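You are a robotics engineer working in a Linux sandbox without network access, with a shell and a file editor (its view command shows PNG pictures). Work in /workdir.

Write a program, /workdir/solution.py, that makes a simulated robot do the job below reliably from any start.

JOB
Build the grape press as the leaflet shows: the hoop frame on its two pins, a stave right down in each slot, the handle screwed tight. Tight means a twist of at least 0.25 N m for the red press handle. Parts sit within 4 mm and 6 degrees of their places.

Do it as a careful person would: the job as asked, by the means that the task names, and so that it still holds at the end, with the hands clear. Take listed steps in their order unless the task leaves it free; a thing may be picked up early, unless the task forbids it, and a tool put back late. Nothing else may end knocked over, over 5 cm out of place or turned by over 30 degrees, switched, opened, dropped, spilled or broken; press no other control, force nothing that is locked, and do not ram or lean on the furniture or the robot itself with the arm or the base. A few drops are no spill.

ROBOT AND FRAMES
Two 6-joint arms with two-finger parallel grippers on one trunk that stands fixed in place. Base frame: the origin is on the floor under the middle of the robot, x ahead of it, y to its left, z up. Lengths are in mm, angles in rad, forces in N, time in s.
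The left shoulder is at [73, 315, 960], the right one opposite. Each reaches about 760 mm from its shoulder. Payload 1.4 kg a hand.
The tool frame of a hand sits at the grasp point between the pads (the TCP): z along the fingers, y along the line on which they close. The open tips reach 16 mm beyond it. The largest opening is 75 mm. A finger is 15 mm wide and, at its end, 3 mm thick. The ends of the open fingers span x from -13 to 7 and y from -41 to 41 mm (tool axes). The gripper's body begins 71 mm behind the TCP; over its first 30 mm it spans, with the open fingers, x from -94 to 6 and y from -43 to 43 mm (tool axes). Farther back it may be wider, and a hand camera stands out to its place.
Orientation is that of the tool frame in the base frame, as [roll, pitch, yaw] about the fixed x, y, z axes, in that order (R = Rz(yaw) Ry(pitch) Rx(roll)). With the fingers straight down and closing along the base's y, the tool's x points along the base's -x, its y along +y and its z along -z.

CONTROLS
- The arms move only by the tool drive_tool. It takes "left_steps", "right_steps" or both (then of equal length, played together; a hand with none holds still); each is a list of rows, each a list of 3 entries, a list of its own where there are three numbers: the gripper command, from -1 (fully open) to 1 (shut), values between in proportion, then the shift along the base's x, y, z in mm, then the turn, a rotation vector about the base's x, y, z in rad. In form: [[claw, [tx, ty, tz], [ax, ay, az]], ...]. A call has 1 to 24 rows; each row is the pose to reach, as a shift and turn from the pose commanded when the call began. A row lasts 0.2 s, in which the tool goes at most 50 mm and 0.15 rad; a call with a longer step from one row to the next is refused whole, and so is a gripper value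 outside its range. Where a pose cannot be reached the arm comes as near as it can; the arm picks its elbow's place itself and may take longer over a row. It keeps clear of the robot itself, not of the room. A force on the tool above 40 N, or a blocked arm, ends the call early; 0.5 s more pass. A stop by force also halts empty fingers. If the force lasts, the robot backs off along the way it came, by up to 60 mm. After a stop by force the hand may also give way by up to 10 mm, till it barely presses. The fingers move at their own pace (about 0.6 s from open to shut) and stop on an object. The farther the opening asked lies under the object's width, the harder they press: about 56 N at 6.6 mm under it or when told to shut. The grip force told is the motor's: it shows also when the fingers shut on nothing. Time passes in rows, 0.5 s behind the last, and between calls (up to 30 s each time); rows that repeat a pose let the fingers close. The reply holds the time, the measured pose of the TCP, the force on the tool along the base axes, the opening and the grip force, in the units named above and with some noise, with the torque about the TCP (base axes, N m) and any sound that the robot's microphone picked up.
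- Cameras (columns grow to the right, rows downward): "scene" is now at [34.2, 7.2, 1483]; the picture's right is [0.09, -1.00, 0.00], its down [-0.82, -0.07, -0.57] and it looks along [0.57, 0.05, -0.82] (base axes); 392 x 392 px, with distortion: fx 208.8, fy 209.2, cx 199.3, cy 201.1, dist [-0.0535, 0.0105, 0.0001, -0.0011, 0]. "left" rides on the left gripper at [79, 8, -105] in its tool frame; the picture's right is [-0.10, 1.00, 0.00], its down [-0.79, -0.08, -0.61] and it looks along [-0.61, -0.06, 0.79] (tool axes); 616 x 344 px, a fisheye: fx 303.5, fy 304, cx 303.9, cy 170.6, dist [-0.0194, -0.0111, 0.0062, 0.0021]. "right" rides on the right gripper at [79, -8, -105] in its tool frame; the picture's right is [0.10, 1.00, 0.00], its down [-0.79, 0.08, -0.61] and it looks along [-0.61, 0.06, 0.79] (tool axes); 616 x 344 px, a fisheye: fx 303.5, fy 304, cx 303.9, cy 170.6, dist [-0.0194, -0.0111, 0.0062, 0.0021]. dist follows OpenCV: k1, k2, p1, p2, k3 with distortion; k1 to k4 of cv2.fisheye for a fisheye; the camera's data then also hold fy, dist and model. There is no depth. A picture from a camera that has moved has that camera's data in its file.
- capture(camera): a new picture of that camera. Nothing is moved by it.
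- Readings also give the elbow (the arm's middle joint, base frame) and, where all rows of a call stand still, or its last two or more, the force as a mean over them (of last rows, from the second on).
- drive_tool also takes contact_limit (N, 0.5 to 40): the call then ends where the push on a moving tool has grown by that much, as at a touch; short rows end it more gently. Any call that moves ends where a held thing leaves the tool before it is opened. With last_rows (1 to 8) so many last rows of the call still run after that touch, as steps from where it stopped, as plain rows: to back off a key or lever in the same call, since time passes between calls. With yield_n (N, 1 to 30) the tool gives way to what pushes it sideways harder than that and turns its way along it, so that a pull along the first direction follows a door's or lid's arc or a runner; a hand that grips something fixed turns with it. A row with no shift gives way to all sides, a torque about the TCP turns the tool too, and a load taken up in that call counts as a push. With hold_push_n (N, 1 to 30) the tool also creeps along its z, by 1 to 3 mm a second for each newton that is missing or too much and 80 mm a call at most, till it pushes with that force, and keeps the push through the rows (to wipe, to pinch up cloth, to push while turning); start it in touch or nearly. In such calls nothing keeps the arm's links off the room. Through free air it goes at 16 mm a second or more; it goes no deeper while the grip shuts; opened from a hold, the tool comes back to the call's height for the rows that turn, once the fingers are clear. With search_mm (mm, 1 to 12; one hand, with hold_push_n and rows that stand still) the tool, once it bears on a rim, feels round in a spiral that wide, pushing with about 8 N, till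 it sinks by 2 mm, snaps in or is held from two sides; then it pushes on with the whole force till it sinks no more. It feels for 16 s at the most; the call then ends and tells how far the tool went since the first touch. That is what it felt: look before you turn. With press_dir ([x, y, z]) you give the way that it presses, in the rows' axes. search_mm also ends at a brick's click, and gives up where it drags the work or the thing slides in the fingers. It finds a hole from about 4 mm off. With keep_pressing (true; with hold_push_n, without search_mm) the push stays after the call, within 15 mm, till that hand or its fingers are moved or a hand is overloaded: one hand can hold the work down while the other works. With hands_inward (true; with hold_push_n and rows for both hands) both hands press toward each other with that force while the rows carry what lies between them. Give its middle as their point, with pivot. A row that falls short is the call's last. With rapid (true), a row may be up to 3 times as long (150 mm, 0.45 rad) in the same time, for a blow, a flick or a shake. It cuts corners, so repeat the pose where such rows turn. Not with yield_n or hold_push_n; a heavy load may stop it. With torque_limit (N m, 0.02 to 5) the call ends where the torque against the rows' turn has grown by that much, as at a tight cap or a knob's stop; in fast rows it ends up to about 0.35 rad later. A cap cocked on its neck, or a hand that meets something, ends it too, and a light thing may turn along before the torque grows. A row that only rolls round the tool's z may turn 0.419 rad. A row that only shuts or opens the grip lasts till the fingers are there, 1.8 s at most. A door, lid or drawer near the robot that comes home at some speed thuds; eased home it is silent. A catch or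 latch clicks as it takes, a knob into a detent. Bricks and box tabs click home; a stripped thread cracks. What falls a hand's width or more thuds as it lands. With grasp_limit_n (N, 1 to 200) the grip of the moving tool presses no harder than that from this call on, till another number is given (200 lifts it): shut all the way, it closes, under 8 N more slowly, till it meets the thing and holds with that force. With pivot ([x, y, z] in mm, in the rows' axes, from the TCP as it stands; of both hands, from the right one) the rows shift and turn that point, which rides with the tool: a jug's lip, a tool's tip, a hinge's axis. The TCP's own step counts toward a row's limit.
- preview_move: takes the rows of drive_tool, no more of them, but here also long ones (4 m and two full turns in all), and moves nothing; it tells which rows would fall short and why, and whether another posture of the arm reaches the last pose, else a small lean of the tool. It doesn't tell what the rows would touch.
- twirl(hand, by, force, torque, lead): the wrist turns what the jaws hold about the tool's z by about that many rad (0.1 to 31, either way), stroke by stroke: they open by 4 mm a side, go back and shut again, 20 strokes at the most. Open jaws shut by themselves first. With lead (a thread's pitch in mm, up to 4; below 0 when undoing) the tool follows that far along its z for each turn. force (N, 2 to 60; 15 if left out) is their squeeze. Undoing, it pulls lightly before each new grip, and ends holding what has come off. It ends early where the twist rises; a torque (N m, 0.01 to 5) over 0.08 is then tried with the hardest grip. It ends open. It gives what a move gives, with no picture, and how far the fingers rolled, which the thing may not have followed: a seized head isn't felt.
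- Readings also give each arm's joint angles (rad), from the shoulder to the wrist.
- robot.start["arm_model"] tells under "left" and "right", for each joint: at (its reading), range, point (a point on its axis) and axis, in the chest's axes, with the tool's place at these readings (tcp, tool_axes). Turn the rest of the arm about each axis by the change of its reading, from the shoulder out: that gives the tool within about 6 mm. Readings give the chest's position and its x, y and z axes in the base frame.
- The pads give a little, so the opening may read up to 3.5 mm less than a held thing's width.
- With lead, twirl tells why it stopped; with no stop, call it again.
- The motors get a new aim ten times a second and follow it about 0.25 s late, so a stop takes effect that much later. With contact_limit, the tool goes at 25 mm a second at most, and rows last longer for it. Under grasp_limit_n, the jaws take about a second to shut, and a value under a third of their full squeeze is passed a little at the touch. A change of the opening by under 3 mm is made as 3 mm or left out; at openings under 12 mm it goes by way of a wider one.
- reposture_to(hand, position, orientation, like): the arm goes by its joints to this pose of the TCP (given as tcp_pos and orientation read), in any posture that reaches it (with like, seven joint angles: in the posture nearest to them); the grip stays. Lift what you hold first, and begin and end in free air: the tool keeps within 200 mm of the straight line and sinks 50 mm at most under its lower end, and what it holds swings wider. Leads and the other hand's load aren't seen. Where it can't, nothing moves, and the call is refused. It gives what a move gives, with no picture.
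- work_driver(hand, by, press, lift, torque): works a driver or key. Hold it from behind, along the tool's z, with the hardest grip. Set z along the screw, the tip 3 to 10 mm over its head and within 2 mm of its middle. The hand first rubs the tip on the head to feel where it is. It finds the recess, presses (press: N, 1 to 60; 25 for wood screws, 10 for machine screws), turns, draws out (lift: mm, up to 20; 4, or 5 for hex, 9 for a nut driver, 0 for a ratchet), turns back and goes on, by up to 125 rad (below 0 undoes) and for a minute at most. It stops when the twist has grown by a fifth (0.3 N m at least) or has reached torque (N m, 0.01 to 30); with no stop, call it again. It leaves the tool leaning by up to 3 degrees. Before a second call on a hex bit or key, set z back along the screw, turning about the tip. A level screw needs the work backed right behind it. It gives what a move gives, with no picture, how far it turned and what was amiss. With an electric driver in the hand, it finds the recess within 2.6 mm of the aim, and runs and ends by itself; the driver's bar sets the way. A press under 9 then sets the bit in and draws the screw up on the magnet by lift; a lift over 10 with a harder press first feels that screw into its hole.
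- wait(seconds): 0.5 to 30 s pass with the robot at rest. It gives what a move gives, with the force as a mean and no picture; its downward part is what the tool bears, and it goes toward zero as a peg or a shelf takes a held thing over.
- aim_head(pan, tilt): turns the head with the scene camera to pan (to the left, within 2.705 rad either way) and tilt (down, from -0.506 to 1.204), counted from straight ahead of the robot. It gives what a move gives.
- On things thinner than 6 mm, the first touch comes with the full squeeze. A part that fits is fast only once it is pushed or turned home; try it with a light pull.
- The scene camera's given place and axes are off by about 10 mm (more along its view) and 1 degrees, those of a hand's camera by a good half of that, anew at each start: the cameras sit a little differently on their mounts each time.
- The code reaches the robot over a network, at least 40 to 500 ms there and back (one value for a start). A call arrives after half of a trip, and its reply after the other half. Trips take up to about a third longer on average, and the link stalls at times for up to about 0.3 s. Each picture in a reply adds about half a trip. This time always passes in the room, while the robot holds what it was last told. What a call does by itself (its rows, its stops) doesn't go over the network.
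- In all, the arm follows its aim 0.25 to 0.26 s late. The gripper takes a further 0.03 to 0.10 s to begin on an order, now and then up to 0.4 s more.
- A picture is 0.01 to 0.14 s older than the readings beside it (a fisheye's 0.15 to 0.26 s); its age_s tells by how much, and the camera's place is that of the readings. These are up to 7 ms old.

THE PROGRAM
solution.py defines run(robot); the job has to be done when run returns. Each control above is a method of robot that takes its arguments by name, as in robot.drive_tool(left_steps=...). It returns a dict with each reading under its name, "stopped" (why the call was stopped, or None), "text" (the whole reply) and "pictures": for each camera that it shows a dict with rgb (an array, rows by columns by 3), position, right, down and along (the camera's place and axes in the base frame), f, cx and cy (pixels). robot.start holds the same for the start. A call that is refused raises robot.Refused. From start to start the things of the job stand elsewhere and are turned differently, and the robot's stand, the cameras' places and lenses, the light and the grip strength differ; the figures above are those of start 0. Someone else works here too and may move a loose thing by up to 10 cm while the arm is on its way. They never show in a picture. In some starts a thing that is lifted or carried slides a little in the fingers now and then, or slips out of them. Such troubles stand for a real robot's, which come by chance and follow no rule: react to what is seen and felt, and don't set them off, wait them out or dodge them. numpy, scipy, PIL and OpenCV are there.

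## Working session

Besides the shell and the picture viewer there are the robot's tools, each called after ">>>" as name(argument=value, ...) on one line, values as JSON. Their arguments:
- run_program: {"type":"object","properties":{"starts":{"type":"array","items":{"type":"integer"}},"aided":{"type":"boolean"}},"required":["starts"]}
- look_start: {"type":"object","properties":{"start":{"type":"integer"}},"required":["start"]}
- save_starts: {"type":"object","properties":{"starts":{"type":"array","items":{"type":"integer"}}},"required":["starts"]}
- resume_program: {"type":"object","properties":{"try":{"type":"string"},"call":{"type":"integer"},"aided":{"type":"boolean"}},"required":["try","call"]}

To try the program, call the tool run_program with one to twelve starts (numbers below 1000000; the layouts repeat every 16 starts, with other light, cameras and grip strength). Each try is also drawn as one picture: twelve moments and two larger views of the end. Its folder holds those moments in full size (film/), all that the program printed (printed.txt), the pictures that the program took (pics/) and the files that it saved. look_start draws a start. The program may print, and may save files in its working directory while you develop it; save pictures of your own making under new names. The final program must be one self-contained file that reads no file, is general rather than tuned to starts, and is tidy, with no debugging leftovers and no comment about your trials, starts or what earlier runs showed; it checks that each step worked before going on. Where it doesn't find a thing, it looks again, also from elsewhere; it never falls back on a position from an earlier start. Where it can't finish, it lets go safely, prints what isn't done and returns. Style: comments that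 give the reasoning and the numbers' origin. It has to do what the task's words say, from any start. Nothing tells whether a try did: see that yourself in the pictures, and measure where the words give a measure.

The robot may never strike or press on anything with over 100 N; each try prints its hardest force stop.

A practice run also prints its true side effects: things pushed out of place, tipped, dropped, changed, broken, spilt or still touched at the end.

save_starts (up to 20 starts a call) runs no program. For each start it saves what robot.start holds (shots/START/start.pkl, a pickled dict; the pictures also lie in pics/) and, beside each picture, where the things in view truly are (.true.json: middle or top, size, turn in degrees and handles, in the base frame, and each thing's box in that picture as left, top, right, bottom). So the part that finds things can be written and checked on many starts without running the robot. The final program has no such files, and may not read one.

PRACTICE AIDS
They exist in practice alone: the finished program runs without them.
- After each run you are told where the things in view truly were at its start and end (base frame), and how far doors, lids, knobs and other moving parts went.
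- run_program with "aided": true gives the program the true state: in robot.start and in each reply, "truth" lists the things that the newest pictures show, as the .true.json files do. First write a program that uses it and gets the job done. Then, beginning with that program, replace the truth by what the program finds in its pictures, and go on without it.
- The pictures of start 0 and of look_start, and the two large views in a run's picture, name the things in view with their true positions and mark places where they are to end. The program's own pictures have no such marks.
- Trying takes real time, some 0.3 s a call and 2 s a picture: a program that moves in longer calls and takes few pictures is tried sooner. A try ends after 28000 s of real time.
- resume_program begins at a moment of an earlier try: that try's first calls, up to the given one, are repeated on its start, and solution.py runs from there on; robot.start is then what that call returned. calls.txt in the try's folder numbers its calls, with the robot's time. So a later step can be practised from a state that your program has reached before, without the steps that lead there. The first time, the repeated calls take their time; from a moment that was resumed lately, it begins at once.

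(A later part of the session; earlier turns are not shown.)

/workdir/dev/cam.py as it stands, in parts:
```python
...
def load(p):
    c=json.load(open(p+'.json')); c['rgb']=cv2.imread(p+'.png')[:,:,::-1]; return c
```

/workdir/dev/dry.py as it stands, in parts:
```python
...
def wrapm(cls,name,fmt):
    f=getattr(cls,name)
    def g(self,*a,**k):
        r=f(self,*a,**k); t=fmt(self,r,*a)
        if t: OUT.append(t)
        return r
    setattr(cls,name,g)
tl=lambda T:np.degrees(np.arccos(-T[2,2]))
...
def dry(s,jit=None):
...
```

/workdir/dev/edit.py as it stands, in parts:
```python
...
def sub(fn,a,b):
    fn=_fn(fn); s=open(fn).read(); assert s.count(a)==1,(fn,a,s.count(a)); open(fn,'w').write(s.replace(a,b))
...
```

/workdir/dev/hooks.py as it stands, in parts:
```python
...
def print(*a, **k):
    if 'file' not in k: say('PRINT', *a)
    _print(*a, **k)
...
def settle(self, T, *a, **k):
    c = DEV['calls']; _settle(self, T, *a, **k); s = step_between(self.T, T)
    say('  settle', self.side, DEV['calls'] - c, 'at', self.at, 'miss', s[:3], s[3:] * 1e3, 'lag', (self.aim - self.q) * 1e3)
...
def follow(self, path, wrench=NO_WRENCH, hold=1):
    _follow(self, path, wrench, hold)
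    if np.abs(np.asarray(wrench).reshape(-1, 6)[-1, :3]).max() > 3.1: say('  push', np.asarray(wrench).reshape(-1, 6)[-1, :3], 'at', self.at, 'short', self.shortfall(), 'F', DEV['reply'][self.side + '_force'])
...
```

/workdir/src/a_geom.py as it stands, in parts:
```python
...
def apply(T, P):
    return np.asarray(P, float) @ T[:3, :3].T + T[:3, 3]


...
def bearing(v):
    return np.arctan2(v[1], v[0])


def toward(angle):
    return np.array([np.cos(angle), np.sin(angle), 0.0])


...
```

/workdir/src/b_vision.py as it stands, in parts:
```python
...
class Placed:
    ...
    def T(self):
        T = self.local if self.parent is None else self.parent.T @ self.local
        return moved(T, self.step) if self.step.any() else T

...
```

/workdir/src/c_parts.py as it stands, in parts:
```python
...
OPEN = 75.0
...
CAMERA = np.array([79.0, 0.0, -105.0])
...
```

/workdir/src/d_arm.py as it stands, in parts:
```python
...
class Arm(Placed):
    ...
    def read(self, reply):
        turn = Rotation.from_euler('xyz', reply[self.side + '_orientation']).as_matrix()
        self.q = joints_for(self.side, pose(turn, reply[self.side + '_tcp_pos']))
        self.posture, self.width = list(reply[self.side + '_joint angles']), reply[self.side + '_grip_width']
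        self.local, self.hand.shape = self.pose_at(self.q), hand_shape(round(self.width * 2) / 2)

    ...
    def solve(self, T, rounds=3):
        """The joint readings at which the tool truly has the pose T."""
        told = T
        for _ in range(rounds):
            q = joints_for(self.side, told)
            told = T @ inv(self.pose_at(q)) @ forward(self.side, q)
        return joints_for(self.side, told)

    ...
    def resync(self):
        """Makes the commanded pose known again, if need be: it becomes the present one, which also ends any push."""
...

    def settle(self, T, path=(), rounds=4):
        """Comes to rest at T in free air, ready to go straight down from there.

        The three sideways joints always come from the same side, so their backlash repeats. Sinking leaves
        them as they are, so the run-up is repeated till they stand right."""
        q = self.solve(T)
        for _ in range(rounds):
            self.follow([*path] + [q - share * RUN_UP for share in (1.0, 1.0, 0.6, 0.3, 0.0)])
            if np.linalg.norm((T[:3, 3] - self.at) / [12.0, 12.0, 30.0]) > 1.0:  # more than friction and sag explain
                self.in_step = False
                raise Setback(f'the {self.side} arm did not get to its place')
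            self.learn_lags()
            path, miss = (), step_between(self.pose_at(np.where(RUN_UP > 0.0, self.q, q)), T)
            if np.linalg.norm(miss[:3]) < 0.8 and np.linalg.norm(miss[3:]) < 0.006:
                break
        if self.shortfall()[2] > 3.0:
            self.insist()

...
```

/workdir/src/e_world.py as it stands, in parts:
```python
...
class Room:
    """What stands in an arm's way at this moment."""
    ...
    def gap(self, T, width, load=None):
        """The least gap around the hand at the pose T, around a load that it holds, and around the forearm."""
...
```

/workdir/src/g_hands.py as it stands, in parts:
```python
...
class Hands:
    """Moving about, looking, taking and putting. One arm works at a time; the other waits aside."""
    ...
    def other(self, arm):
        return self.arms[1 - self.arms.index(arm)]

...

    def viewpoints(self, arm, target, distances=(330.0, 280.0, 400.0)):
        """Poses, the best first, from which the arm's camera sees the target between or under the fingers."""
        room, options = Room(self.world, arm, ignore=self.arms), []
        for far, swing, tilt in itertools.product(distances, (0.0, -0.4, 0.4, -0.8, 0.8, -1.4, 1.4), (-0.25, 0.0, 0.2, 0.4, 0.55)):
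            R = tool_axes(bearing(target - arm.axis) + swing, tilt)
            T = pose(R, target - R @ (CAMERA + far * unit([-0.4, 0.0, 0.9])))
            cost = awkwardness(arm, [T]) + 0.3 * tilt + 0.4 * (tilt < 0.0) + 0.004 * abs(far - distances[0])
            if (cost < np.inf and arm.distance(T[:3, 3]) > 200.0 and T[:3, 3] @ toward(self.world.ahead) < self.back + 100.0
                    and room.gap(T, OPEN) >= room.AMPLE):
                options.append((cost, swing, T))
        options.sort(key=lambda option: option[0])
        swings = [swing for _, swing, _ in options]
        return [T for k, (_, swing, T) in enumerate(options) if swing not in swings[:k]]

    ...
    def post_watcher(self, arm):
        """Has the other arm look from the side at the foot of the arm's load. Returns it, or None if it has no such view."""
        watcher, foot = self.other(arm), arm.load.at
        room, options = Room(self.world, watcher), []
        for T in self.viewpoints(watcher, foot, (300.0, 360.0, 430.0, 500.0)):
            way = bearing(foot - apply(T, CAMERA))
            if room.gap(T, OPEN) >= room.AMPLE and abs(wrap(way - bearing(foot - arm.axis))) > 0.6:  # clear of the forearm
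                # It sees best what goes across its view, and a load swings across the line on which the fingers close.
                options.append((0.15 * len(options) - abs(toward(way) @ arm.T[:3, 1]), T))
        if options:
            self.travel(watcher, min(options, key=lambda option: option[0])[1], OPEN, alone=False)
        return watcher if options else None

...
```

```bash
cd /workdir; cat src/a_geom.py | sed -n 1,181p; cat dev/b.sh; cat dev/hooks.py; cat dev/l.sh; cat dev/off.py
```

```text
"""Builds the grape press in the leaflet's order: strainer, round board, three blocks crosswise, hoop frame,
twelve staves, collar, handle.

The arms are soft and their readings are degrees off, so the cameras lead. Every picture is matched against
the known shapes of the parts, and one Kalman filter keeps both the parts' places and each arm's errors.
The same softness gives forces: a joint that is commanded beyond where it can go pushes in proportion.

Lengths are in mm, angles in rad, forces in N. The world frame is the robot's base frame. A part's own frame
has its origin in the middle of its underside, z up. Sizes were measured in close pictures of the parts.
"""
import contextlib
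import functools
import itertools
from collections import Counter, namedtuple

import cv2
import numpy as np
from scipy.linalg import block_diag
from scipy.spatial import ConvexHull
from scipy.spatial.transform import Rotation

# ----------------------------------------------------------------------------------------------
# Poses (4 x 4 matrices) and the arms' kinematics
# ----------------------------------------------------------------------------------------------

TABLE_Z = 740.0
UP = np.array([0.0, 0.0, 1.0])
DOWN = np.diag([-1.0, 1.0, -1.0])  # the tool's axes with the fingers straight down, closing along y


def unit(v):
    v = np.asarray(v, float)
    return v / np.linalg.norm(v, axis=-1, keepdims=True)


def wrap(a, period=2 * np.pi):
    return (a + period / 2) % period - period / 2


def ramp(x, zero, one):
    return np.clip((x - zero) / (one - zero), 0.0, 1.0)


def rot_x(a):
    c, s = np.cos(a), np.sin(a)
    return np.array([[1, 0, 0], [0, c, -s], [0, s, c]])


def rot_y(a):
    c, s = np.cos(a), np.sin(a)
    return np.array([[c, 0, s], [0, 1, 0], [-s, 0, c]])


def rot_z(a):
    c, s = np.cos(a), np.sin(a)
    return np.array([[c, -s, 0], [s, c, 0], [0, 0, 1]])


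def expm(v):
    return cv2.Rodrigues(np.array(v, float))[0]


def logm(R):
    return Rotation.from_matrix(R).as_rotvec()


def pose(R, p):
    T = np.eye(4)
    T[:3, :3], T[:3, 3] = R, p
    return T


def upright(x, y, z, yaw=0.0):
    return pose(rot_z(yaw), [x, y, z])


def spun(T, yaw):
    return T @ upright(0.0, 0.0, 0.0, yaw)


def inv(T):
    return pose(T[:3, :3].T, -T[:3, :3].T @ T[:3, 3])


def apply(T, P):
    return np.asarray(P, float) @ T[:3, :3].T + T[:3, 3]


def shifted(T, by):
    return pose(T[:3, :3], T[:3, 3] + by)


def moved(T, step):
    """T shifted by step[:3] and turned about its own origin by step[3:] (world axes)."""
    return pose(expm(step[3:]) @ T[:3, :3], T[:3, 3] + step[:3])


def step_between(A, B):
    """The step that moves A to B."""
    return np.r_[B[:3, 3] - A[:3, 3], logm(B[:3, :3] @ A[:3, :3].T)]


def bearing(v):
    return np.arctan2(v[1], v[0])


def toward(angle):
    return np.array([np.cos(angle), np.sin(angle), 0.0])


def hull(points):
    xy = np.asarray(points)[..., :2].reshape(-1, 2)
    return xy[ConvexHull(xy).vertices]


def depth_in(points, at):
    """How far the places at lie inside the points' hull, seen from above; below 0 outside."""
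    corners = hull(points)
    sides, to = np.roll(corners, -1, 0) - corners, np.asarray(at)[..., None, :2] - corners
    inward = np.min((to[..., 1] * sides[:, 0] - to[..., 0] * sides[:, 1]) / np.linalg.norm(sides, axis=1), -1)
    along = np.clip(np.sum(to * sides, -1) / np.sum(sides ** 2, 1), 0.0, 1.0)
    return np.where(inward > 0.0, inward, -np.linalg.norm(to - along[..., None] * sides, axis=-1).min(-1))


def tool_axes(heading, tilt):
    """Fingers that lean from straight down by tilt, tips toward the heading, and close level across it.

    The camera is then behind and under them."""
    return rot_z(heading) @ rot_y(-tilt) @ DOWN


# The links, from robot.start["arm_model"]. The joints are: azimuth, shoulder, elbow, wrist pitch, wrist yaw, roll.
ARM_AXIS = {'left': np.array([60.0, 300.0, 0.0]), 'right': np.array([60.0, -300.0, 0.0])}
SHOULDER = np.array([20.0, 0.0, 960.0])  # from the foot of the arm's upright axis
UPPER_ARM, FOREARM, FOREARM_BEND = 264.0, np.hypot(245.0, 60.0), np.arctan2(60.0, 245.0)
WRIST_LINK = 74.0
WRIST = np.array([-44.0, 0.0, -166.3])  # where the last two axes meet, in the tool frame
LOWEST = np.array([-2.5, -1.5, FOREARM_BEND + 0.32, -1.53, -1.53, -2.05])  # the elbow keeps 7 mm of reach in hand
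HIGHEST = np.array([2.5, 2.0, 3.0, 1.53, 1.53, 2.05])
RESERVE = np.array([0.03, 0.03, 0.13, 0.025, 0.025, 0.025])  # by how much a command may lie beyond these


def links(side, q):
    """The elbow's and the wrist pitch joint's places, and the tool's pose."""
    azimuth, shoulder, elbow, pitch, yaw, roll = q
    turn, lean = rot_z(azimuth), shoulder + elbow + pitch - np.pi
    first = SHOULDER + rot_y(shoulder)[:, 2] * UPPER_ARM
    second = first + rot_y(shoulder + elbow - FOREARM_BEND)[:, 2] * FOREARM
    third = second - rot_y(lean)[:, 2] * WRIST_LINK
    first, second, third = ARM_AXIS[side] + np.array([first, second, third]) @ turn.T
    R = turn @ rot_y(lean) @ rot_x(yaw) @ rot_z(roll) @ DOWN
    return first, second, pose(R, third - R @ WRIST)


def forward(side, q):
    return links(side, q)[2]


def joints_for(side, T):
    """The joint angles for a tool pose. Beyond reach, the elbow comes out straight."""
    wrist = apply(T, WRIST) - ARM_AXIS[side]
    azimuth = bearing(wrist)
    M = rot_z(-azimuth) @ T[:3, :3] @ DOWN
    lean, yaw, roll = np.arctan2(M[0, 2], M[2, 2]), -np.arcsin(np.clip(M[1, 2], -1, 1)), np.arctan2(M[1, 0], M[1, 1])
    out = np.hypot(wrist[0], wrist[1]) + WRIST_LINK * np.sin(lean) - SHOULDER[0]
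    up = wrist[2] + WRIST_LINK * np.cos(lean) - SHOULDER[2]
    bend = np.arccos(np.clip((out ** 2 + up ** 2 - UPPER_ARM ** 2 - FOREARM ** 2) / (2 * UPPER_ARM * FOREARM), -1, 1))
    shoulder = np.arctan2(out, up) - np.arctan2(FOREARM * np.sin(bend), UPPER_ARM + FOREARM * np.cos(bend))
    elbow = bend + FOREARM_BEND
    return np.array([azimuth, shoulder, elbow, lean + np.pi - shoulder - elbow, yaw, roll])


def leeway(q):
    """How far the nearest joint is from its limit."""
    return min(np.min(q - LOWEST), np.min(HIGHEST - q))


def slopes(function, x):
    """The steps of a pose per unit of each entry of x, as columns."""
    T = function(x)
    return np.array([step_between(T, function(x + 1e-4 * e)) for e in np.eye(len(x))]).T / 1e-4
#!/bin/bash
# dev build: dev/b.sh "args of dev_run" [extra code on stdin with -]
cd /workdir; { cat src/*.py dev/hooks.py | sed "s/^        if merits\[best\] < /        DEV['merits'] = '%.2f vs %.2f' % (merits[best], np.max(merits * others))\n&/"; [ "$2" = "-" ] && cat; echo "def run(robot): dev_run(robot, $1)"; } > solution.py; python -c "import ast;ast.parse(open('/workdir/solution.py').read())"


# ================= development hooks (not part of the final program) =================
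import pickle, time, os, sys, traceback, io
np.set_printoptions(precision=1, suppress=True, linewidth=200)
DEV = dict(fits=[], n=0, robot=None, calls=0, truth=None, clock=0.0, log=open('log.txt', 'w'))
def say(*a):
    print('%6.1f c%d' % (DEV['clock'], DEV['calls']), *a, file=DEV['log'], flush=True)
_print = print
def print(*a, **k):
    if 'file' not in k: say('PRINT', *a)
    _print(*a, **k)
class Spy:
    def __init__(s, robot): s.r = robot; s.start = robot.start; s.Refused = robot.Refused
    def __getattr__(s, name):
        f = getattr(s.r, name)
        def g(**k):
            r = f(**k); DEV['calls'] += 1; DEV['clock'] = r.get('clock', DEV['clock']); DEV['reply'] = r if 'left_force' in r else DEV.get('reply')
            if r.get('truth'): DEV['truth'] = r['truth']
            DEV['fresh'] = r.get('truth')
            if name == 'capture':
                pic = dict(r['pictures'][k['camera']]); DEV['pic'] = pic
            if 'out of reach' in r.get('text', ''): say('SHORT', [l for l in r['text'].split('\n') if 'out of reach' in l])
            if r.get('stopped') or 'sound' in r or 'heard' in r.get('text', ''): say('REPLY', name, str(r.get('stopped'))[:60], [(r[s + '_tcp_pos'], r[s + '_force']) for s in ('left', 'right') if s + '_steps' in k], {k: v for k, v in r.items() if 'sound' in k or 'heard' in k}, [l for l in r['text'].split('\n') if 'heard' in l or 'sound' in l])
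            return r
        return g
def dev_draw(view, bodies, screens, s=2):
    im = cv2.resize(view.rgb[:, :, ::-1], None, fx=s, fy=s, interpolation=cv2.INTER_CUBIC); im = (255 * (im / 255.) ** .75).astype(np.uint8)
    for b in bodies:
        P, _ = visible_edges(view, b, screens)
        for u in view.project(apply(b.T, P)): cv2.circle(im, (int(((u[0] + .5) * s - .5) * 16), int(((u[1] + .5) * s - .5) * 16)), 14, (0, 255, 0) if b.match > 0.45 else (255, 0, 255), -1, cv2.LINE_AA, 4)
    return np.ascontiguousarray(im[::-1, ::-1]) if view.fisheye else im
class Pick(pickle.Pickler):
    def persistent_id(s, o):
        if isinstance(o, Spy): return 'robot'
        if isinstance(o, Shape):
            return next(('shape ' + k for k, v in SHAPES.items() if v is o), 'hand')
        if isinstance(o, type) and globals().get(o.__name__) is o and o.__module__ == World.__module__: return 'class ' + o.__name__
        if isinstance(o, np.ndarray) and o.size > 100000: return 'none'
class Unpick(pickle.Unpickler):
    def persistent_load(s, k):
        if k == 'robot': return DEV['robot']
        if k == 'hand': return hand_shape(OPEN)
        if k == 'none': return None
        return SHAPES[k[6:]] if k.startswith('shape') else globals()[k[6:]]
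def dump(o, fn):
    with open(fn, 'wb') as f: Pick(f).dump(o)
def dev_true(b, s, a):
    tr = DEV.get('fresh') or []; B = [t for t in tr if 'base' in t['name']]; S = [t for t in tr if 'oak stave' in t['name'] and np.linalg.norm(np.array(t['centre']) - s.middle) < 30]
    if not (B and S): return []
    yaw = np.radians(B[0][[k for k in B[0] if 'turn' in k or 'yaw' in k][0]]); c = np.array(B[0]['centre']) + 11.0 * toward(yaw + np.pi / 2); c[2] = 740
    return ['TRUE mid', rot_z(-a - yaw) @ (np.array(S[0]['centre']) - c) - [68, 0, 176], 'tilt', S[0].get('tilt')]
_look, _measure, _settle, _slide, _choose, _open = World.look, World.measure, Arm.settle, Arm.slide, choose_grip, Arm.open_to
def look(self, arm, *singles, **k):
    DEV['n'] += 1; DEV['m'] = []
    view, seen = _look(self, arm, *singles, **k)
    os.makedirs('ov', exist_ok=True)
    cv2.imwrite('ov/%03d.jpg' % DEV['n'], dev_draw(view, self.bodies, self.screens()))
    say('look', DEV['n'], arm.side if arm else 'scene', ' '.join(DEV['m']))
    if singles and singles[0].kind == 'stave' and singles[0].parent in self.arms and self.all('base'):
        b, s = self.one('base'), singles[0]; p = apply(inv(b.T), s.at); a = np.round(bearing(p) / (np.pi / 6)) * np.pi / 6
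        if np.hypot(*p[:2]) < 100:
            say('  foot r/t/z', rot_z(-a) @ p - [68, 0, 118], 'mid', rot_z(-a) @ apply(inv(b.T), s.middle) - [68, 0, 176], *dev_true(b, s, a))
    return view, seen
_try = World.try_fit
def try_fit(self, view, group):
    r = _try(self, view, group); DEV['fits'].append((r[0], sum(x.seen for x in group), [(x.seen, x.match) for x in group])); return r
World.try_fit = try_fit
def measure(self, view, group, *a, **k):
    DEV['fits'] = []; b = group[0]; T0 = inv(view.T) @ b.T; ok = _measure(self, view, group, *a, **k); s = step_between(view.T @ T0, b.T)
    f = DEV['fits']; wide = int(len(f) > 1 and f[1][0] > max(f[0][0], .4) + .06)
    for x, c in zip(group, f[wide][2]): x.seen, x.match = c
    DEV.setdefault('m', []).append('%s%s:%s%.2f/%d(%.1f,%.1f)' % ('' if ok else '!', b.kind[:4].replace('hand', b.kind[:5]), '%.2f>>' % f[0][0] if wide else '', f[wide][0], f[wide][1], np.linalg.norm(s[:3]), np.degrees(np.linalg.norm(s[3:]))))
    return ok
def settle(self, T, *a, **k):
    c = DEV['calls']; _settle(self, T, *a, **k); s = step_between(self.T, T)
    say('  settle', self.side, DEV['calls'] - c, 'at', self.at, 'miss', s[:3], s[3:] * 1e3, 'lag', (self.aim - self.q) * 1e3)
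def slide(self, by, *a, **k):
    r = _slide(self, by, *a, **k); say('  slide', np.array(by), 'short', r, 'F', DEV['reply'][self.side + '_force'], 'lag', (self.aim - self.q) * 1e3); return r
def open_to(self, w):
    _open(self, w); say('  grip', w, '->', self.width, 'at', self.at)
def choose_grip(world, arms, part, place, *a, **k):
    t = time.process_time(); g = _choose(world, arms, part, place, *a, **k)
    if g and not a and not k: say('grip', part.kind, g.arm.side, 'hold', np.array(g.hold), 'tilt %.0f' % np.degrees(np.arccos(-g.G[2, 2])), 'turns %.0f %.0f' % (np.degrees(g.turn), np.degrees(g.place_turn)), '%.1fs' % (time.process_time() - t))
    return g
World.look, World.measure, Arm.settle, Arm.slide, Arm.open_to = look, measure, settle, slide, open_to
_misfit = misfit
def misfit(part, place):
    r = _misfit(part, place); say('MISFIT', part.kind, 'high %.1f tilt %.1f turn %.1f' % (r[0], np.degrees(r[1]), np.degrees(r[2])), 'xy', (part.local - place.local)[:2, 3]); return r
_follow = Arm.follow
def follow(self, path, wrench=NO_WRENCH, hold=1):
    _follow(self, path, wrench, hold)
    if np.abs(np.asarray(wrench).reshape(-1, 6)[-1, :3]).max() > 3.1: say('  push', np.asarray(wrench).reshape(-1, 6)[-1, :3], 'at', self.at, 'short', self.shortfall(), 'F', DEV['reply'][self.side + '_force'])
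Arm.follow = follow
_touch = choose_touch
def choose_touch(*a, **k):
    r = _touch(*a, **k); say('touch', r and (r[0].side, r[1][:3, 3], 'tilt %.0f' % np.degrees(np.arccos(-r[1][2, 2])), r[2])); return r
_locate = World.locate
def locate(self, view, body, middle, radius):
    p = body.at.copy(); r = _locate(self, view, body, middle, radius); say('  locate', body.kind, r, p[:2], '->', body.at[:2], 'yaw %.0f' % np.degrees(body.yaw)); return r
World.locate = locate
_orient = World.orient
def orient(self, view, body):
    y, t = body.yaw, time.process_time(); M = []; global ramp
    r = _orient(self, view, body); say('  orient', body.kind, r, '%.0f -> %.0f' % (np.degrees(y), np.degrees(body.yaw)), DEV.get('merits'), '%.1fs' % (time.process_time() - t)); return r
World.orient = orient
_drive = Arm.drive
def drive(self, steps, **o):
    _drive(self, steps, **o)
    if o: say('  HP', len(steps), self.at, 'tilt %.0f' % np.degrees(np.arccos(-self.T[2, 2])), 'w', self.width, DEV['reply'][self.side + '_force'])
Arm.drive = drive
_ca = Job.crank_angle
def crank_angle(self, arm):
    a = _ca(self, arm); s = apply(arm.T, CRANK) - self.base.at
    if DEV.get('ca') != DEV['calls']: DEV['ca'] = DEV['calls']; say('  crank %.0f lag %.0f r %.0f z %.1f' % (np.degrees(a), np.degrees(wrap(a - bearing(apply(arm.pose_at(arm.aim), CRANK) - self.base.at))), np.hypot(*s[:2]), s[2] - HANDLE_ARM_Z), DEV['reply'][arm.side + '_force'])
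    return a
Job.crank_angle = crank_angle
_pw = Hands.post_watcher
def post_watcher(self, arm):
    w = _pw(self, arm); d = w and arm.load.at - apply(w.T, CAMERA)
    say('  watcher', w and 'far %.0f across %.2f elev %.0f' % (np.linalg.norm(d), abs(toward(bearing(d)) @ arm.T[:3, 1]), np.degrees(np.arcsin(-unit(d)[2])))); return w
Hands.post_watcher = post_watcher
def dev_start(robot, resume=None):
    DEV['robot'] = Spy(robot)
    if resume is None: return Job(DEV['robot']), 0
    with open(resume, 'rb') as f: job, k, DEV['calls'], DEV['n'] = Unpick(f).load()
    job.world.note(robot.start)
    if not hasattr(job.world, 'unturned'): job.world.unturned = set(); job.__dict__.pop('base', None)
    if not hasattr(job.world, 'sure'): job.world.sure, job.world.ghosts, job.grip = set(job.world.bodies), [], None; k += (k > 7) + (k > 19)
    return job, k
def dev_run(robot, resume=None, last=99, skip=(), then=None):
    job, first = dev_start(robot, resume)
    try:
        for k, (name, step, arguments) in enumerate(job.steps()):
            if first <= k <= last and k not in skip:
                dump((job, k, DEV['calls'], DEV['n']), 'ck%02d.pkl' % k); say('=====', k, name)
                if not job.attempt(name, step, arguments): job.withdraw(); raise RuntimeError('gave up ' + name)
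        if last >= first: dump((job, min(last, k) + 1, DEV['calls'], DEV['n']), 'ck%02d.pkl' % (min(last, k) + 1)); say('===== end')
        if then: then(job)
        elif last > 30: job.withdraw(); print('The press is built.')
    except Exception:
        say(traceback.format_exc()); _print(traceback.format_exc()[-200:]); dump((job, k, DEV['calls'], DEV['n']), 'fail.pkl'); say('===== FAIL')
        for c in ('left', 'right', 'scene'): robot.capture(camera=c)
#!/bin/bash
# dev/l.sh RUN_START from to [pattern] [n]: compact log of steps from..to
awk -v a="===== $2 " -v b="===== $3 " 'index($0,a){p=1} index($0,b){p=0} p' /workdir/runs/$1/log.txt | grep -E "${4:-.}" | sed -E 's/ +/ /g; s/ lag .*//; s/\[ /[/g; s/ \]/]/g' | cut -c1-${W:-170} | head -${5:-40}
# offline: from off import *; job,k = load('runs/018_start7/ck08.pkl')
import os, sys, glob, pickle
os.chdir('/tmp')
_src = ''.join(open(f).read() for f in sorted(glob.glob('/workdir/src/*.py'))) + open('/workdir/dev/hooks.py').read()
exec(compile(_src, 'solution.py', 'exec'), globals())
print = _print
class Fake:
    start = {}; Refused = Exception
def load(fn):
    DEV['robot'] = Spy(Fake())
    with open('/workdir/' + fn, 'rb') as f: job, k, _, _ = Unpick(f).load()
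    for a in job.arms: a.hand.shape = hand_shape(round(a.width * 2) / 2)
    return job, k
import json
def pic_of(f):
    d = json.load(open(f)); d['rgb'] = cv2.imread(f[:-4] + 'png')[:, :, ::-1]; return d
def view_at(job, f, mounts={}):
    """sets the arm to the picture's reading and returns the view"""
    w = job.world; name = f.split('_')[-1][:-5]; v = View(pic_of(f), w.teal.get(name))
    if name != 'scene':
        a = [a for a in job.arms if a.side == name][0]; s = 1 if name == 'left' else -1
        R = np.c_[[-0.10 * s, 1, 0], [-0.79, -0.08 * s, -0.61], [-0.61, -0.06 * s, 0.79]]; u, _, vt = np.linalg.svd(R)
        a.q = joints_for(name, v.given @ inv(mounts.get(name, pose(u @ vt, [79, 8 * s, -105])))); a.local = a.pose_at(a.q)
    v.place(w.eyes[name].T, w.eyes[name]); return v
```

```bash
cd /workdir; cat dev/st.py; python dev/st.py 037_start96 037_start98 037_start99 037_start100 037_start101 037_start102 037_start104 037_start106 037_start107 037_start108 2>&1 | cut -c1-260 | head -40; sed -n 1,60p src/c_parts.py | grep -n "=" | head -40
```

```text
import re,sys,glob
for d in sorted(sum([glob.glob('/workdir/runs/%s*'%a) for a in sys.argv[1:]],[])):
    rows=[];cur=None
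    for l in open(d+'/log.txt'):
        m=re.search(r'grip stave (\w+) hold \[ *([\d.]+).* tilt (\d+)',l)
        if m: g=('W' if float(m[2])>1 else 'T')+m[3]
        if re.search(r'grip 0.0 -> +(9|8|10|24|25|26)\.',l) and 'g' in dir(): cur=[g]; rows.append(cur)
        elif cur is not None:
            m=re.search(r'look (\d+) .*?(!?)stav:(\S+?)/\d+\(([\d.]+),([\d.]+)\)',l)
            if m and ('>>' in m[3] or float(m[5])>1.5 or m[2]): cur.append('%s%s(%s,%s)'%(m[2],m[3],m[4],m[5]))
            m=re.search(r'slide \[.*-26\.\] short \[ *(\S+) +(\S+) +(\S+) *\]',l)
            if m: cur.append('x' if float(m[3])<-8 else 'ok')
            if re.search(r'grip (20|35)',l): cur=None
    if rows: print(d[-11:],' | '.join(' '.join(r[:9]) for r in rows[:14]))
37_start100 T31 ok | W31 ok | W25 ok | W31 ok | T25 ok | T25 ok | T25 ok | W18 ok | W18 ok | W25 ok | T18 ok | T25 ok
37_start101 W25 ok | T25 ok | T31 ok | W47 ok | W42 ok | W42 ok | W42 ok | W52 ok | T25 ok | W37 ok | W25 ok | W25 ok
37_start102 W47 ok | W42 ok | W42 ok | W42 ok | W47 ok | T25 ok | W37 ok | W25 ok | W25 ok | W31 ok | T25 ok | T31 ok
37_start104 W47 x x x x ok | W42 ok | T37 ok | W42 ok | W42 ok | W47 x ok | T25 ok | W37 x x x ok | W25 ok | W25 ok | W25 ok | T25 ok | T31 ok
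37_start106 W47 ok | W42 ok | W42 ok | W42 ok | W47 ok | T25 ok | W42 ok | W25 ok | W25 ok | W25 ok | T25 ok | T31 ok
37_start107 T57 ok
37_start108 W42 ok | W42 ok | W37 ok | W42 ok | T31 ok | T25 ok | W31 ok | W25 ok | W25 ok | W31 ok | T25 ok | T31 ok
037_start96 W52 ok | W42 ok | W42 ok | W47 ok | T37 ok | T31 ok | T25 ok | W25 ok | W25 ok | W25 ok | T25 ok | T31 x ok
037_start98 T31 x ok | W31 ok | W31 ok | W31 ok | T31 ok | T25 ok | T18 ok | W25 ok | W18 ok | W18 ok | W25 ok | T18 ok | T25 ok
037_start99 T37 ok | W42 ok | W42 ok | W42 ok | W47 ok | T31 ok | T25 ok | W25 ok | W18 ok | W25 ok | T25 ok | T25 ok
7:PAN_RADIUS, PAN_FLOOR, PAN_RIM = 112.0, 34.0, 47.0  # the base's frame has x along the pins and the spout at -y
8:SPOUT_GAP, SPOUT_SIDE = 0.17, 15.0  # the wall is open by this angle either side of the spout; its sides stand at this x
9:SPINDLE_TOP, PIN_AT, PIN_TOP = 180.0, 91.6, 53.0
10:FRAME_INNER, FRAME_OUTER, FRAME_TOP, SLOT_AT = 60.0, 76.0, 84.0, 68.0  # a twelve-sided ring, a slot in each side
11:STAVE_WIDTH, STAVE_THICKNESS, STAVE_LENGTH = 26.0, 10.0, 115.0
12:HANDLE_HUB, HANDLE_ARM, HANDLE_ARM_Z = 15.6, 61.5, 16.0
13:POCKETS = [upright(42.0 * (i - 2.5), 52.0 * (j - 0.5), 5.0) for j in range(2) for i in range(6)]  # in the rack's frame
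14:OPEN = 75.0
15:WEIGHTS = {'strainer': 1.0, 'board': 1.3, 'block': 0.4, 'frame': 4.0, 'stave': 0.2, 'collar': 1.4, 'handle': 1.2}
18:def rectangle(half_x, half_y, x=0.0, y=0.0):
31:    shape.prism(rectangle(SPOUT_SIDE + 1.5, 14.0, y=-122.0), 30.0, PAN_FLOOR, edges=False)
34:        shape.prism(rectangle(1.5, 12.0, side * SPOUT_SIDE, -124.0), 30.0, PAN_RIM, edges=False)
35:        corners = [[side * (SPOUT_SIDE + 1.5), y, z] for y, z in ((-112, 30), (-136, 30), (-136, PAN_RIM), (-112, PAN_RIM))]
42:    shape, low = with_spout(Shape('red', (32.0, 45.0), yaws(10, 360))), 27.0
43:    start, end = -np.pi / 2 + SPOUT_GAP, 1.5 * np.pi - SPOUT_GAP
45:        shape.circle(PAN_RADIUS, z, start=start, end=end)
46:    shape.cone(PAN_RADIUS, low, PAN_RADIUS, PAN_RIM, rims=(False, False), hides=False)
47:    shape.cone(PAN_RADIUS, low, PAN_RADIUS, PAN_FLOOR, rims=(False, False))
48:    angles = np.linspace(start, end, 21)
50:        wall = [r * toward(t)[:2] for r in (PAN_RADIUS - 4.0, PAN_RADIUS) for t in (a, b)]
51:        shape.prism(wall, low, PAN_RIM, edges=False)
53:        shape.cone(4.0, PAN_FLOOR, 4.0, PIN_TOP - 6.0, pin, rims=(False, True))
54:        shape.cone(4.0, PIN_TOP - 6.0, 0.5, PIN_TOP, pin, rims=(False, False))
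55:    shape.cone(6.8, PAN_FLOOR, 6.8, SPINDLE_TOP - 7.0, rims=(True, False))
56:    shape.cone(6.8, SPINDLE_TOP - 7.0, 5.0, SPINDLE_TOP, rims=(False, True))
```

```bash
cd /workdir; cat dev/dry.py; cat dev/edit.py
```

```text
# dry run: perfect arms, no vision. python dev/dry.py layouts...
import sys; sys.path.insert(0,'/workdir/dev')
import off; from off import *
G=off.__dict__
exec('KEY='+open('/workdir/dev/v.py').read().split('KEY=')[1])
LAY=pickle.load(open('/workdir/dev/lay.pkl','rb'))
def truth(s):
    tr={}
    for f in glob.glob(f'/workdir/shots/{s}/pics/*.true.json'):
        j=json.load(open(f)); j=j if isinstance(j,list) else j.get('things',j)
        for t in j: tr[(t['name'],tuple(np.round(t['centre'][:2])))]=t
    return truth_poses(list(tr.values()))
OUT=[]
def send(self,poses):
    self.commanded=poses[-1]; self.q=self.aim; self.local=self.pose_at(self.q)
    if leeway(self.q)<-0.02: OUT.append('LIMIT%s'%np.round(self.q,2))
    if self.load is None and not (self.claw==1 and self.width==4): self.width=(1-self.claw)*37.5
    self.hand.shape=hand_shape(round(self.width*2)/2)
Arm.send=send; Arm.resync=lambda s:None; Arm.settle=off._settle; Arm.follow=off._follow; G['choose_touch']=off._touch; Arm.slide=off._slide
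def open_to(self,w):
    self.aim_grip(w); self.width=w or (4 if abs(self.width-19)<.1 else G.get('LAST').hold.width)
Arm.open_to=open_to
def cg(*a,**k):
    g=off._choose(*a,**k); G['LAST']=g or G.get('LAST'); return g
G['choose_grip']=cg
World.look=lambda s,arm,*x,**k:(s.sure.update(s.bodies),list(s.bodies))
def drive(self,steps,**o):
    self.aim=self.q=self.solve(shifted(self.T,np.array(o['press_dir'])*4*len(steps))); self.local=self.pose_at(self.q)
Arm.drive=drive; Job.crank_angle=off._ca
def wrapm(cls,name,fmt):
    f=getattr(cls,name)
    def g(self,*a,**k):
        r=f(self,*a,**k); t=fmt(self,r,*a)
        if t: OUT.append(t)
        return r
    setattr(cls,name,g)
tl=lambda T:np.degrees(np.arccos(-T[2,2]))
wrapm(Hands,'take',lambda s,g,p,pl:g and '%s%s%.0f/%.2f%s'%(p.kind[:2],g.arm.side[0].upper(),tl(g.G),leeway(g.arm.q),'>T' if pl.parent is None else ''))
wrapm(Hands,'enter',lambda s,r,g,pl,d:'(%.2f)'%leeway(g.arm.q))
wrapm(Hands,'touch',lambda s,r,p,*a:r and '[%s %s t%.0f roll%.0f lw%.2f %s]'%(p.kind,r[0].side[0].upper(),tl(r[0].T),np.degrees(r[0].q[5]),leeway(r[0].q),np.round(r[1][:2])))
_lo=Hands.lift_off
RNG=[None]
def lo(self,arm,part,gone,td):
    _lo(self,arm,part,gone,td)
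    if RNG[0] is not None:
        r=RNG[0]; part.place(spun(shifted(part.T,np.r_[r.uniform(-14,14,2),0]),r.uniform(-.2,.2)))
Hands.lift_off=lo
def dry(s,jit=None):
    class R: start=pickle.load(open(f'/workdir/shots/{s}/start.pkl','rb')); Refused=KeyError
    job=Job(R); w=job.world; P=truth(s)
    rack=[Body(k,SHAPES[k],T) for k,T in P if k=='rack'][0]; w.put(rack,rack.T,None,np.eye(6))
    for k,T in P:
        if k not in('rack','stave'): w.put(Body(k,SHAPES[k],T),T,None,np.eye(6))
    for T in POCKETS: w.put(Body('stave',SHAPES['stave'],T),rack.T@T,rack,np.eye(6))
    b=w.one('base'); job.back=b.at@toward(w.ahead)+20
    if s in LAY and s!=9:
        job.top=np.concatenate([hull(LAY[s]['table'])]+[x.footprint() for x in w.standing()]); T=[T for k,T in LAY[s]['bodies'] if k=='handle'][0]
    else:
        F=upright(*b.at[:2],0,np.radians(-45) if s==9 else 0); job.top=apply(F,np.c_[rectangle(300,620,85),np.zeros(4)])[:,:2]
        h=Body('handle',SHAPES['handle'],upright(0,0,740)); sp=job.free_places(h)[:,:2]; sp=sp[np.argmin(np.linalg.norm(sp-apply(F,[-120,-400,0])[:2],axis=1))]; T=upright(*sp,740,s)
    w.put(Body('handle',SHAPES['handle'],T),T,None,np.eye(6))
    if jit: jit(job)
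    for a in job.arms:
        a.aim=a.q=joints_for(a.side,pose(DOWN,a.axis+[150,0,1050])); a.local=a.pose_at(a.q); a.forget()
    for a in job.arms: job.park(a)
    t=time.time(); OUT.clear()
    for name,step,args in job.steps()[1:]:
        try:
            if name in('running the handle down','tightening'):
                arm,a,ti=job.engage(); job.disengage(arm,ti); OUT.append('crank%s%.0f'%(arm.side[0].upper(),np.degrees(ti)))
            else: step(*args)
            if name=='base': OUT.append('L%.0f R%.0f |'%tuple(a.distance(b.at) for a in job.arms))
        except Setback as e:
            OUT.append('!!%s: %s!!'%(name,e)); break
    print(s,'%.0fs'%(time.time()-t),' '.join(OUT).replace(' (','('),flush=True)
    return job
if __name__=='__main__':
    for s in sys.argv[1:]:
        RNG[0]=np.random.default_rng(int(s)) if int(s)>15 else None; dry(int(s)%16)
import os; os.chdir('/workdir')
def _fn(fn): return fn if '/' in fn else 'src/'+[f for f in os.listdir('src') if f.startswith(fn)][0]
def sub(fn,a,b):
    fn=_fn(fn); s=open(fn).read(); assert s.count(a)==1,(fn,a,s.count(a)); open(fn,'w').write(s.replace(a,b))
def block(fn,start,end,new):
    fn=_fn(fn); s=open(fn).read(); assert s.count(start)==1,(start,s.count(start)); i=s.index(start); j=s.index(end,i+1) if end else len(s); open(fn,'w').write(s[:i]+new+s[j:])
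```

```bash
cd /workdir; cp -r src /tmp/src_039; python - <<'E'
exec(open('/workdir/dev/edit.py').read())
sub('g',"""    def viewpoints(self, arm, target, distances=(330.0, 280.0, 400.0)):""","""    def viewpoints(self, arm, target, distances, tilts=(-0.25, 0.0, 0.2, 0.4, 0.55)):""")
sub('g',"(0.0, -0.4, 0.4, -0.8, 0.8, -1.4, 1.4), (-0.25, 0.0, 0.2, 0.4, 0.55)):","(0.0, -0.4, 0.4, -0.8, 0.8, -1.4, 1.4), tilts):")
sub('g',"self.viewpoints(watcher, foot, (300.0, 360.0, 430.0, 500.0)):","self.viewpoints(watcher, foot, (300.0, 360.0, 430.0, 520.0), (0.2, 0.4, 0.55, 0.7, 0.85)):")
sub('d',"""        for _ in range(rounds):
            self.follow([*path] + [q - share""","""        for tries in range(rounds):
            if tries == 3:  # a miss that lasts may lie in the commanded pose
                self.in_step = False
                self.resync()
            self.follow([*path] + [q - share""")
sub('d',"def settle(self, T, path=(), rounds=4):","def settle(self, T, path=(), rounds=5):")
E
for r in 96 98 99 100 101 102 104 106 108; do grep -h "settle" runs/037_start$r/log.txt | awk '{print $5}' ; done | sort | uniq -c
python - <<'E'
s=open('/workdir/dev/dry.py').read()
s=s.replace("_lo=Hands.lift_off","""Hands.post_watcher=off._pw
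def wf(s,w,arm):
    if not w: return 'NOW'
    d=arm.load.at-apply(w.T,CAMERA); return 'w%.0f/%.1f'%(np.linalg.norm(d),abs(toward(bearing(d))@arm.T[:3,1]))
wrapm(Hands,'post_watcher',wf)
_lo=Hands.lift_off""")
open('/workdir/dev/dry.py','w').write(s)
E
(python dev/dry.py 9 8 11 1 0 2 3 4 > /tmp/d1.txt 2>&1 &  python dev/dry.py 5 6 7 10 12 13 14 15 > /tmp/d2.txt 2>&1; wait); cat /tmp/d1.txt /tmp/d2.txt | sed -E 's#/[0-9.]+\([0-9.-]+\)##g; s#\([0-9.-]+\)##g' | cut -c1-600
```

```text
    741 1
    416 2
     63 3
     23 4
     14 5
9 6s L802 R376 | stR18 boR25 blR10 blR10 blR10 frR52 stR42/0.42 w430 stR37/0.56 w520 stR42/0.52 w430 stR37/0.84 w430 stR57/0.51 w520 stR37/1.03 w360 stR31/0.71 w360 stR25 stR25 stR52/0.57 w300 stR25 stR25 coR10 haR10 crankR40 crankR40
8 8s [base L t10 roll27 lw0.61 [-96.  24.]] L494 R568 | stR37 boR37 blL31 blR47 blR47 frL18/0.50>T frL47 stL37/0.58 NOW stL42/0.82 w300 stL42/0.59 w300 stL42/0.76 w300 stL47/0.46 w300 stL31/0.34 w300 stL25 stL25 stL25 stL25 stL25 stL31/0.47 NOW coR37 haR37 crankL40 crankL40
11 12s [base R t10 roll-35 lw0.63 [-96.  36.]] L571 R495 | stR37 [board R t62 roll-100 lw0.26 [-51.  55.]] boR47 blR31 blR25 blR31 frL52/0.44>T frL52 stL67/0.37 w300 stL57/0.74 NOW stL57/0.54 NOW stL62/0.65 w300 stL57/0.34 w300 stL42/0.30 w300 stL62/0.66 w300 stL37/1.13 NOW stL31/0.99 NOW stL37/1.10 NOW stL42/0.60 NOW stL47/0.49 NOW coR31 haR25 crankR40 crankR40
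1 14s [base L t9 roll89 lw0.41 [-48.  14.]] [base L t10 roll27 lw0.66 [-60.  12.]] L522 R644 | [strainer R t57 roll101 lw0.08 [-32. -38.]] stR52 boR52 blR18/0.50>T blL47 blL31 [block R t37 roll3 lw0.59 [-60. -45.]] [block R t25 roll-4 lw0.74 [-75.   0.]] blL47 frL52/0.23>T frR57 stL42/0.51 w300 stL52/1.10 w300 stL47/0.91 w300 stL47/1.13 w300 stL57/0.66 NOW stL25 stL37/0.33 w300 stL25 stL31/1.02 w300 stL25 stL25 stL42/1.15 NOW stL25 stL31/0.33 w300 coR52 haR52 crankL40 crankL40
0 8s blL10/0.60>T [base L t18 roll28 lw0.55 [-156.    0.]] L489 R559 | stR47 [board R t42 roll-0 lw0.25 [-75.   6.]] boR37 blR47 blR42 blL31 frL25/0.45>T frL42 stL37/0.63 NOW stL42/1.10 w300 stL42/0.82 w300 stL42/1.02 w300 stL52/0.57 w300 stL31/0.35 w300 stL25 stL25 stL25 stL25 stL25 stL25 coR37 haL37 crankL40 crankL40
2 6s blL10/0.93>T [base L t0 roll-34 lw0.53 [-72. -12.]] L454 R502 | stR25 boR25 blR25 blL18 blL25 frL52 stL31/0.72 NOW stL37/0.88 NOW stL37/0.64 NOW stL37/0.79 w300 stL37/0.57 NOW stL25 stL25 stL25 stL18 stL25 stL25 stL25 coR25 haR25 crankL40 crankL40
3 7s [base L t10 roll30 lw0.61 [-96.   0.]] L493 R550 | stR31 boR37 blR42 [block R t52 roll89 lw0.35 [-74. -12.]] blR37 [block R t37 roll3 lw0.54 [-67. -34.]] blR42 frL31/0.20>T frL42 stL37/0.57 NOW stL42/1.05 NOW stL42/0.78 w300 stL42/0.98 w300 stL52/0.54 w300 stL31/0.30 w300 stL25 stL25 stL25 stL25 stL25 stL31/0.32 NOW coR31 haR31 crankL40 crankL40
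4 5s [base L t0 roll35 lw0.71 [-96. -12.]] L396 R521 | stR31 boR31 blL18 blR31 blR31 frL52 stL25 stL25 stL25 stL25 stL25 stL18 stL18 stL18 stL18 stL18 stL18 stL18 coR25 haR25 crankL40 crankL40
5 8s blR10/0.51>T coR10/0.80>T [base R t10 roll65 lw0.53 [-120.  -12.]] L504 R475 | stR25 boR47 blR18 blL31 blR25 frL52 stL31/0.94 NOW stL25 stL37/0.37 NOW stL47/0.77 w300 stL42/0.67 NOW stL42/0.87 NOW stL47/0.59 NOW stL37/0.28 w300 stL31/0.47 NOW stL37/1.02 w300 stL25 stL25 coR18 haR18 crankR40 crankR40
6 7s [base R t10 roll26 lw0.68 [-36.  12.]] L485 R504 | stR25 boR25 blR31 blR25 [block R t42 roll-2 lw0.11 [-75.   8.]] blR47 frL10/0.36>T frL47 stL47/0.52 w300 stL42/0.77 NOW stL42/0.55 NOW stL42/0.72 w300 stL31/0.35 NOW stL25 stL37/0.62 w300 stL25 stL25 stL25 stL25 stL31/0.50 NOW coR25 haR25 crankL40 crankL40
7 5s L434 R507 | stR25 boR25 blR31 blL31 blL18 frL52 stL31/0.58 w300 stL31/0.71 NOW stL31/0.52 NOW stL31/0.65 w300 stL25 stL18 stL25 stL18 stL18 stL25 stL18 stL25 coR25 haR25 crankL40 crankL40
10 7s [base L t0 roll30 lw0.46 [-84.  24.]] L482 R503 | stR25 boR47 blL31 blR31 blR31 frL18/0.38>T frL42 stL47/0.60 w300 stL42/0.88 NOW stL37/0.75 NOW stL42/0.84 w300 stL47/0.54 NOW stL25 stL42/0.83 w300 stL25 stL25 stL25 stL25 stL31/0.45 NOW coR25 haR25 crankL40 crankL40
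12 9s blR10/0.90>T [base R t0 roll-38 lw0.66 [-84.  12.]] L480 R430 | stR18 boR37 blR18 blR18 [block R t42 roll3 lw0.20 [-56. -50.]] blL47 frL37/0.61>T frR42 stL42/0.50 w300 stL37/0.75 NOW stL37/0.55 NOW stL42/0.62 NOW stL31/0.33 NOW stL25 stL31/0.68 w300 stL25 stL25 stL31/0.90 NOW stL25 stL31/0.59 NOW coR37 haR18 crankR40 crankR40
13 7s [base L t0 roll29 lw0.53 [-96. -12.]] L459 R516 | stR25 boR31 blL25 blR31 blL31 frL10/0.42>T frL52 stL31/0.63 NOW stL37/0.76 NOW stL37/0.55 NOW stL37/0.70 w300 stL37/0.51 NOW stL25 stL18 stL25 stL18 stL25 stL25 stL25 coR25 haR25 crankL40 crankL40
14 5s L466 R510 | stR25 boR25 blR31 blL18 blR31 frL52 stL37/0.61 NOW stL37/0.63 NOW stL37/0.44 NOW stL37/0.57 w300 stL42/0.33 NOW stL25 stL25 stL25 stL18 stL25 stL25 stL25 coR25 haR25 crankL40 crankL40
15 7s [base L t0 roll23 lw0.64 [-96. -12.]] L431 R535 | stR37 boR37 blR37 blL18 blR37 frL31/0.31>T frR47 stL25 stL31/0.90 NOW stL31/0.97 NOW stL31/0.95 w300 stL31/0.93 NOW stL25 stL25 stL25 stL18 stL18 stL31/0.80 NOW stL18 coR31 haR31 crankL40 crankL40
```

```bash
cd /workdir; cat > /tmp/w1.py <<'E'
import sys; sys.path.insert(0,'/workdir/dev')
import dry; from dry import *
def pw(self, arm):
    watcher, foot = self.other(arm), arm.load.at
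    room = Room(self.world, watcher)
    print('foot',foot,'arm way %.2f'%bearing(foot-arm.axis), 'closing', arm.T[:3,1])
    for T in self.viewpoints(watcher, foot, (300.0, 360.0, 430.0, 520.0), (0.2, 0.4, 0.55, 0.7, 0.85)):
        d=foot - apply(T, CAMERA); way = bearing(d)
        print('   way %.2f far %.0f tilt %.0f gap %.0f'%(way,np.linalg.norm(d),tl(T),room.gap(T,OPEN)), T[:3,3])
    N.append(1)
    if len(N)>2: raise SystemExit
N=[]
Hands.post_watcher=pw
dry(2)
E
python /tmp/w1.py; sed -n '/^def hand_shape/,$p' src/c_parts.py; grep -n "^CAMERA\|^TIPS\|^PINCH" src/*.py
```

```text
foot [423.9 -29.4 867. ] arm way -0.74 closing [ 0.1  1.  -0. ]
   way 0.64 far 300 tilt 23 gap -33 [ 339.3  -92.2 1006.1]
   way 1.04 far 300 tilt 23 gap -20 [ 370.5 -120.2 1006.1]
   way 0.24 far 300 tilt 23 gap -39 [ 321.5  -54.4 1006.1]
   way -0.16 far 300 tilt 32 gap -0 [300.5  -9.4 988.8]
   way 1.44 far 300 tilt 32 gap 17 [ 407.5 -153.2  988.8]
foot [458.6 -23.9 867. ] arm way -0.68 closing [0.9 0.4 0. ]
   way 0.61 far 300 tilt 23 gap -17 [ 372.   -83.8 1006.1]
   way 0.21 far 300 tilt 23 gap -14 [ 355.5  -45.4 1006.1]
   way 1.01 far 300 tilt 23 gap -14 [ 402.2 -112.8 1006.1]
   way -0.19 far 300 tilt 32 gap -3 [336.    0.2 988.8]
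   way 1.41 far 300 tilt 32 gap 10 [ 438.1 -147.1  988.8]
foot [486.   -1.7 867. ] arm way -0.62 closing [0.6 0.8 0. ]
   way 0.61 far 300 tilt 23 gap -15 [ 399.7  -62.1 1006.1]
   way 1.01 far 300 tilt 23 gap -17 [ 430.   -91.  1006.1]
   way 0.21 far 300 tilt 23 gap -39 [ 383.   -23.8 1006.1]
   way -0.19 far 300 tilt 32 gap -20 [363.3  21.8 988.8]
   way 1.41 far 300 tilt 32 gap 7 [ 466.1 -125.1  988.8]
def hand_shape(width):
    shape = Shape('black')
    for side in (-1, 1):
        inner = side * width / 2
        sections = [[[x, inner + side * t, z] for x in (7.0, back) for t in (0.0, thickness)] for z, thickness, back in FINGER]
        for a, b in zip(sections, sections[1:]):
            shape.solid(a + b)
            shape.line(a[1], b[1])
        tip = sections[0]
        shape.line(tip[0], tip[1])
        shape.line(tip[0], tip[2])
        shape.line(tip[2], [-41.6, inner, -35.0])
    shape.prism(rectangle(52.0, 62.0, -43.0), -100.0, -60.0, edges=False)
    shape.prism(rectangle(48.0, 45.0, -44.0), -215.0, -100.0, edges=False)
    return shape


@functools.cache
def hand_spheres(width):
    """Rows of x, y, z and radius that wrap the hand, for keeping it clear of things."""
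    rows = []
    for z in np.r_[16.0, np.arange(11.0, -70.0, -7.0)]:
        thickness, back = (np.interp(-z, -FINGER[:, 0], FINGER[:, k]) for k in (1, 2))
        rows += [[x, side * (width / 2 + t), z, 0.0] for x in np.linspace(7.0, back, int((7.0 - back) / 8.0) + 2)
                 for side in (-1, 1) for t in (0.0, thickness)]
    # The gripper's body as the task gives it, and somewhat wider farther back; the camera (a 30 mm cube) on its arm.
    for z, half in ((-69.0, 38.0), (-81.0, 40.0), (-93.0, 42.0), (-110.0, 44.0), (-130.0, 40.0)):
        rows += [[x, y, z, 8.0] for x in np.linspace(-86.0, -2.0, 9) for y in np.linspace(-half, half, 9)
                 if z > -70.0 or x in (-86.0, -2.0) or abs(y) == half]
    rows += [[86.0, y, -115.0, 23.0] for y in (-8.0, 8.0)] + [[x, 0.0, -135.0, 18.0] for x in (15.0, 35.0, 55.0)]
    return np.array(rows + [[*WRIST, 45.0]])
src/c_parts.py:161:CAMERA = np.array([79.0, 0.0, -105.0])
src/c_parts.py:162:PINCH = np.array([-1.5, 0.0, 8.0])  # the spot of the pads that takes things: near the tips, for the parts are low
src/c_parts.py:163:TIPS = np.array([7.0, 0.0, 16.0])  # the corner that is lowest when the fingers lean
```

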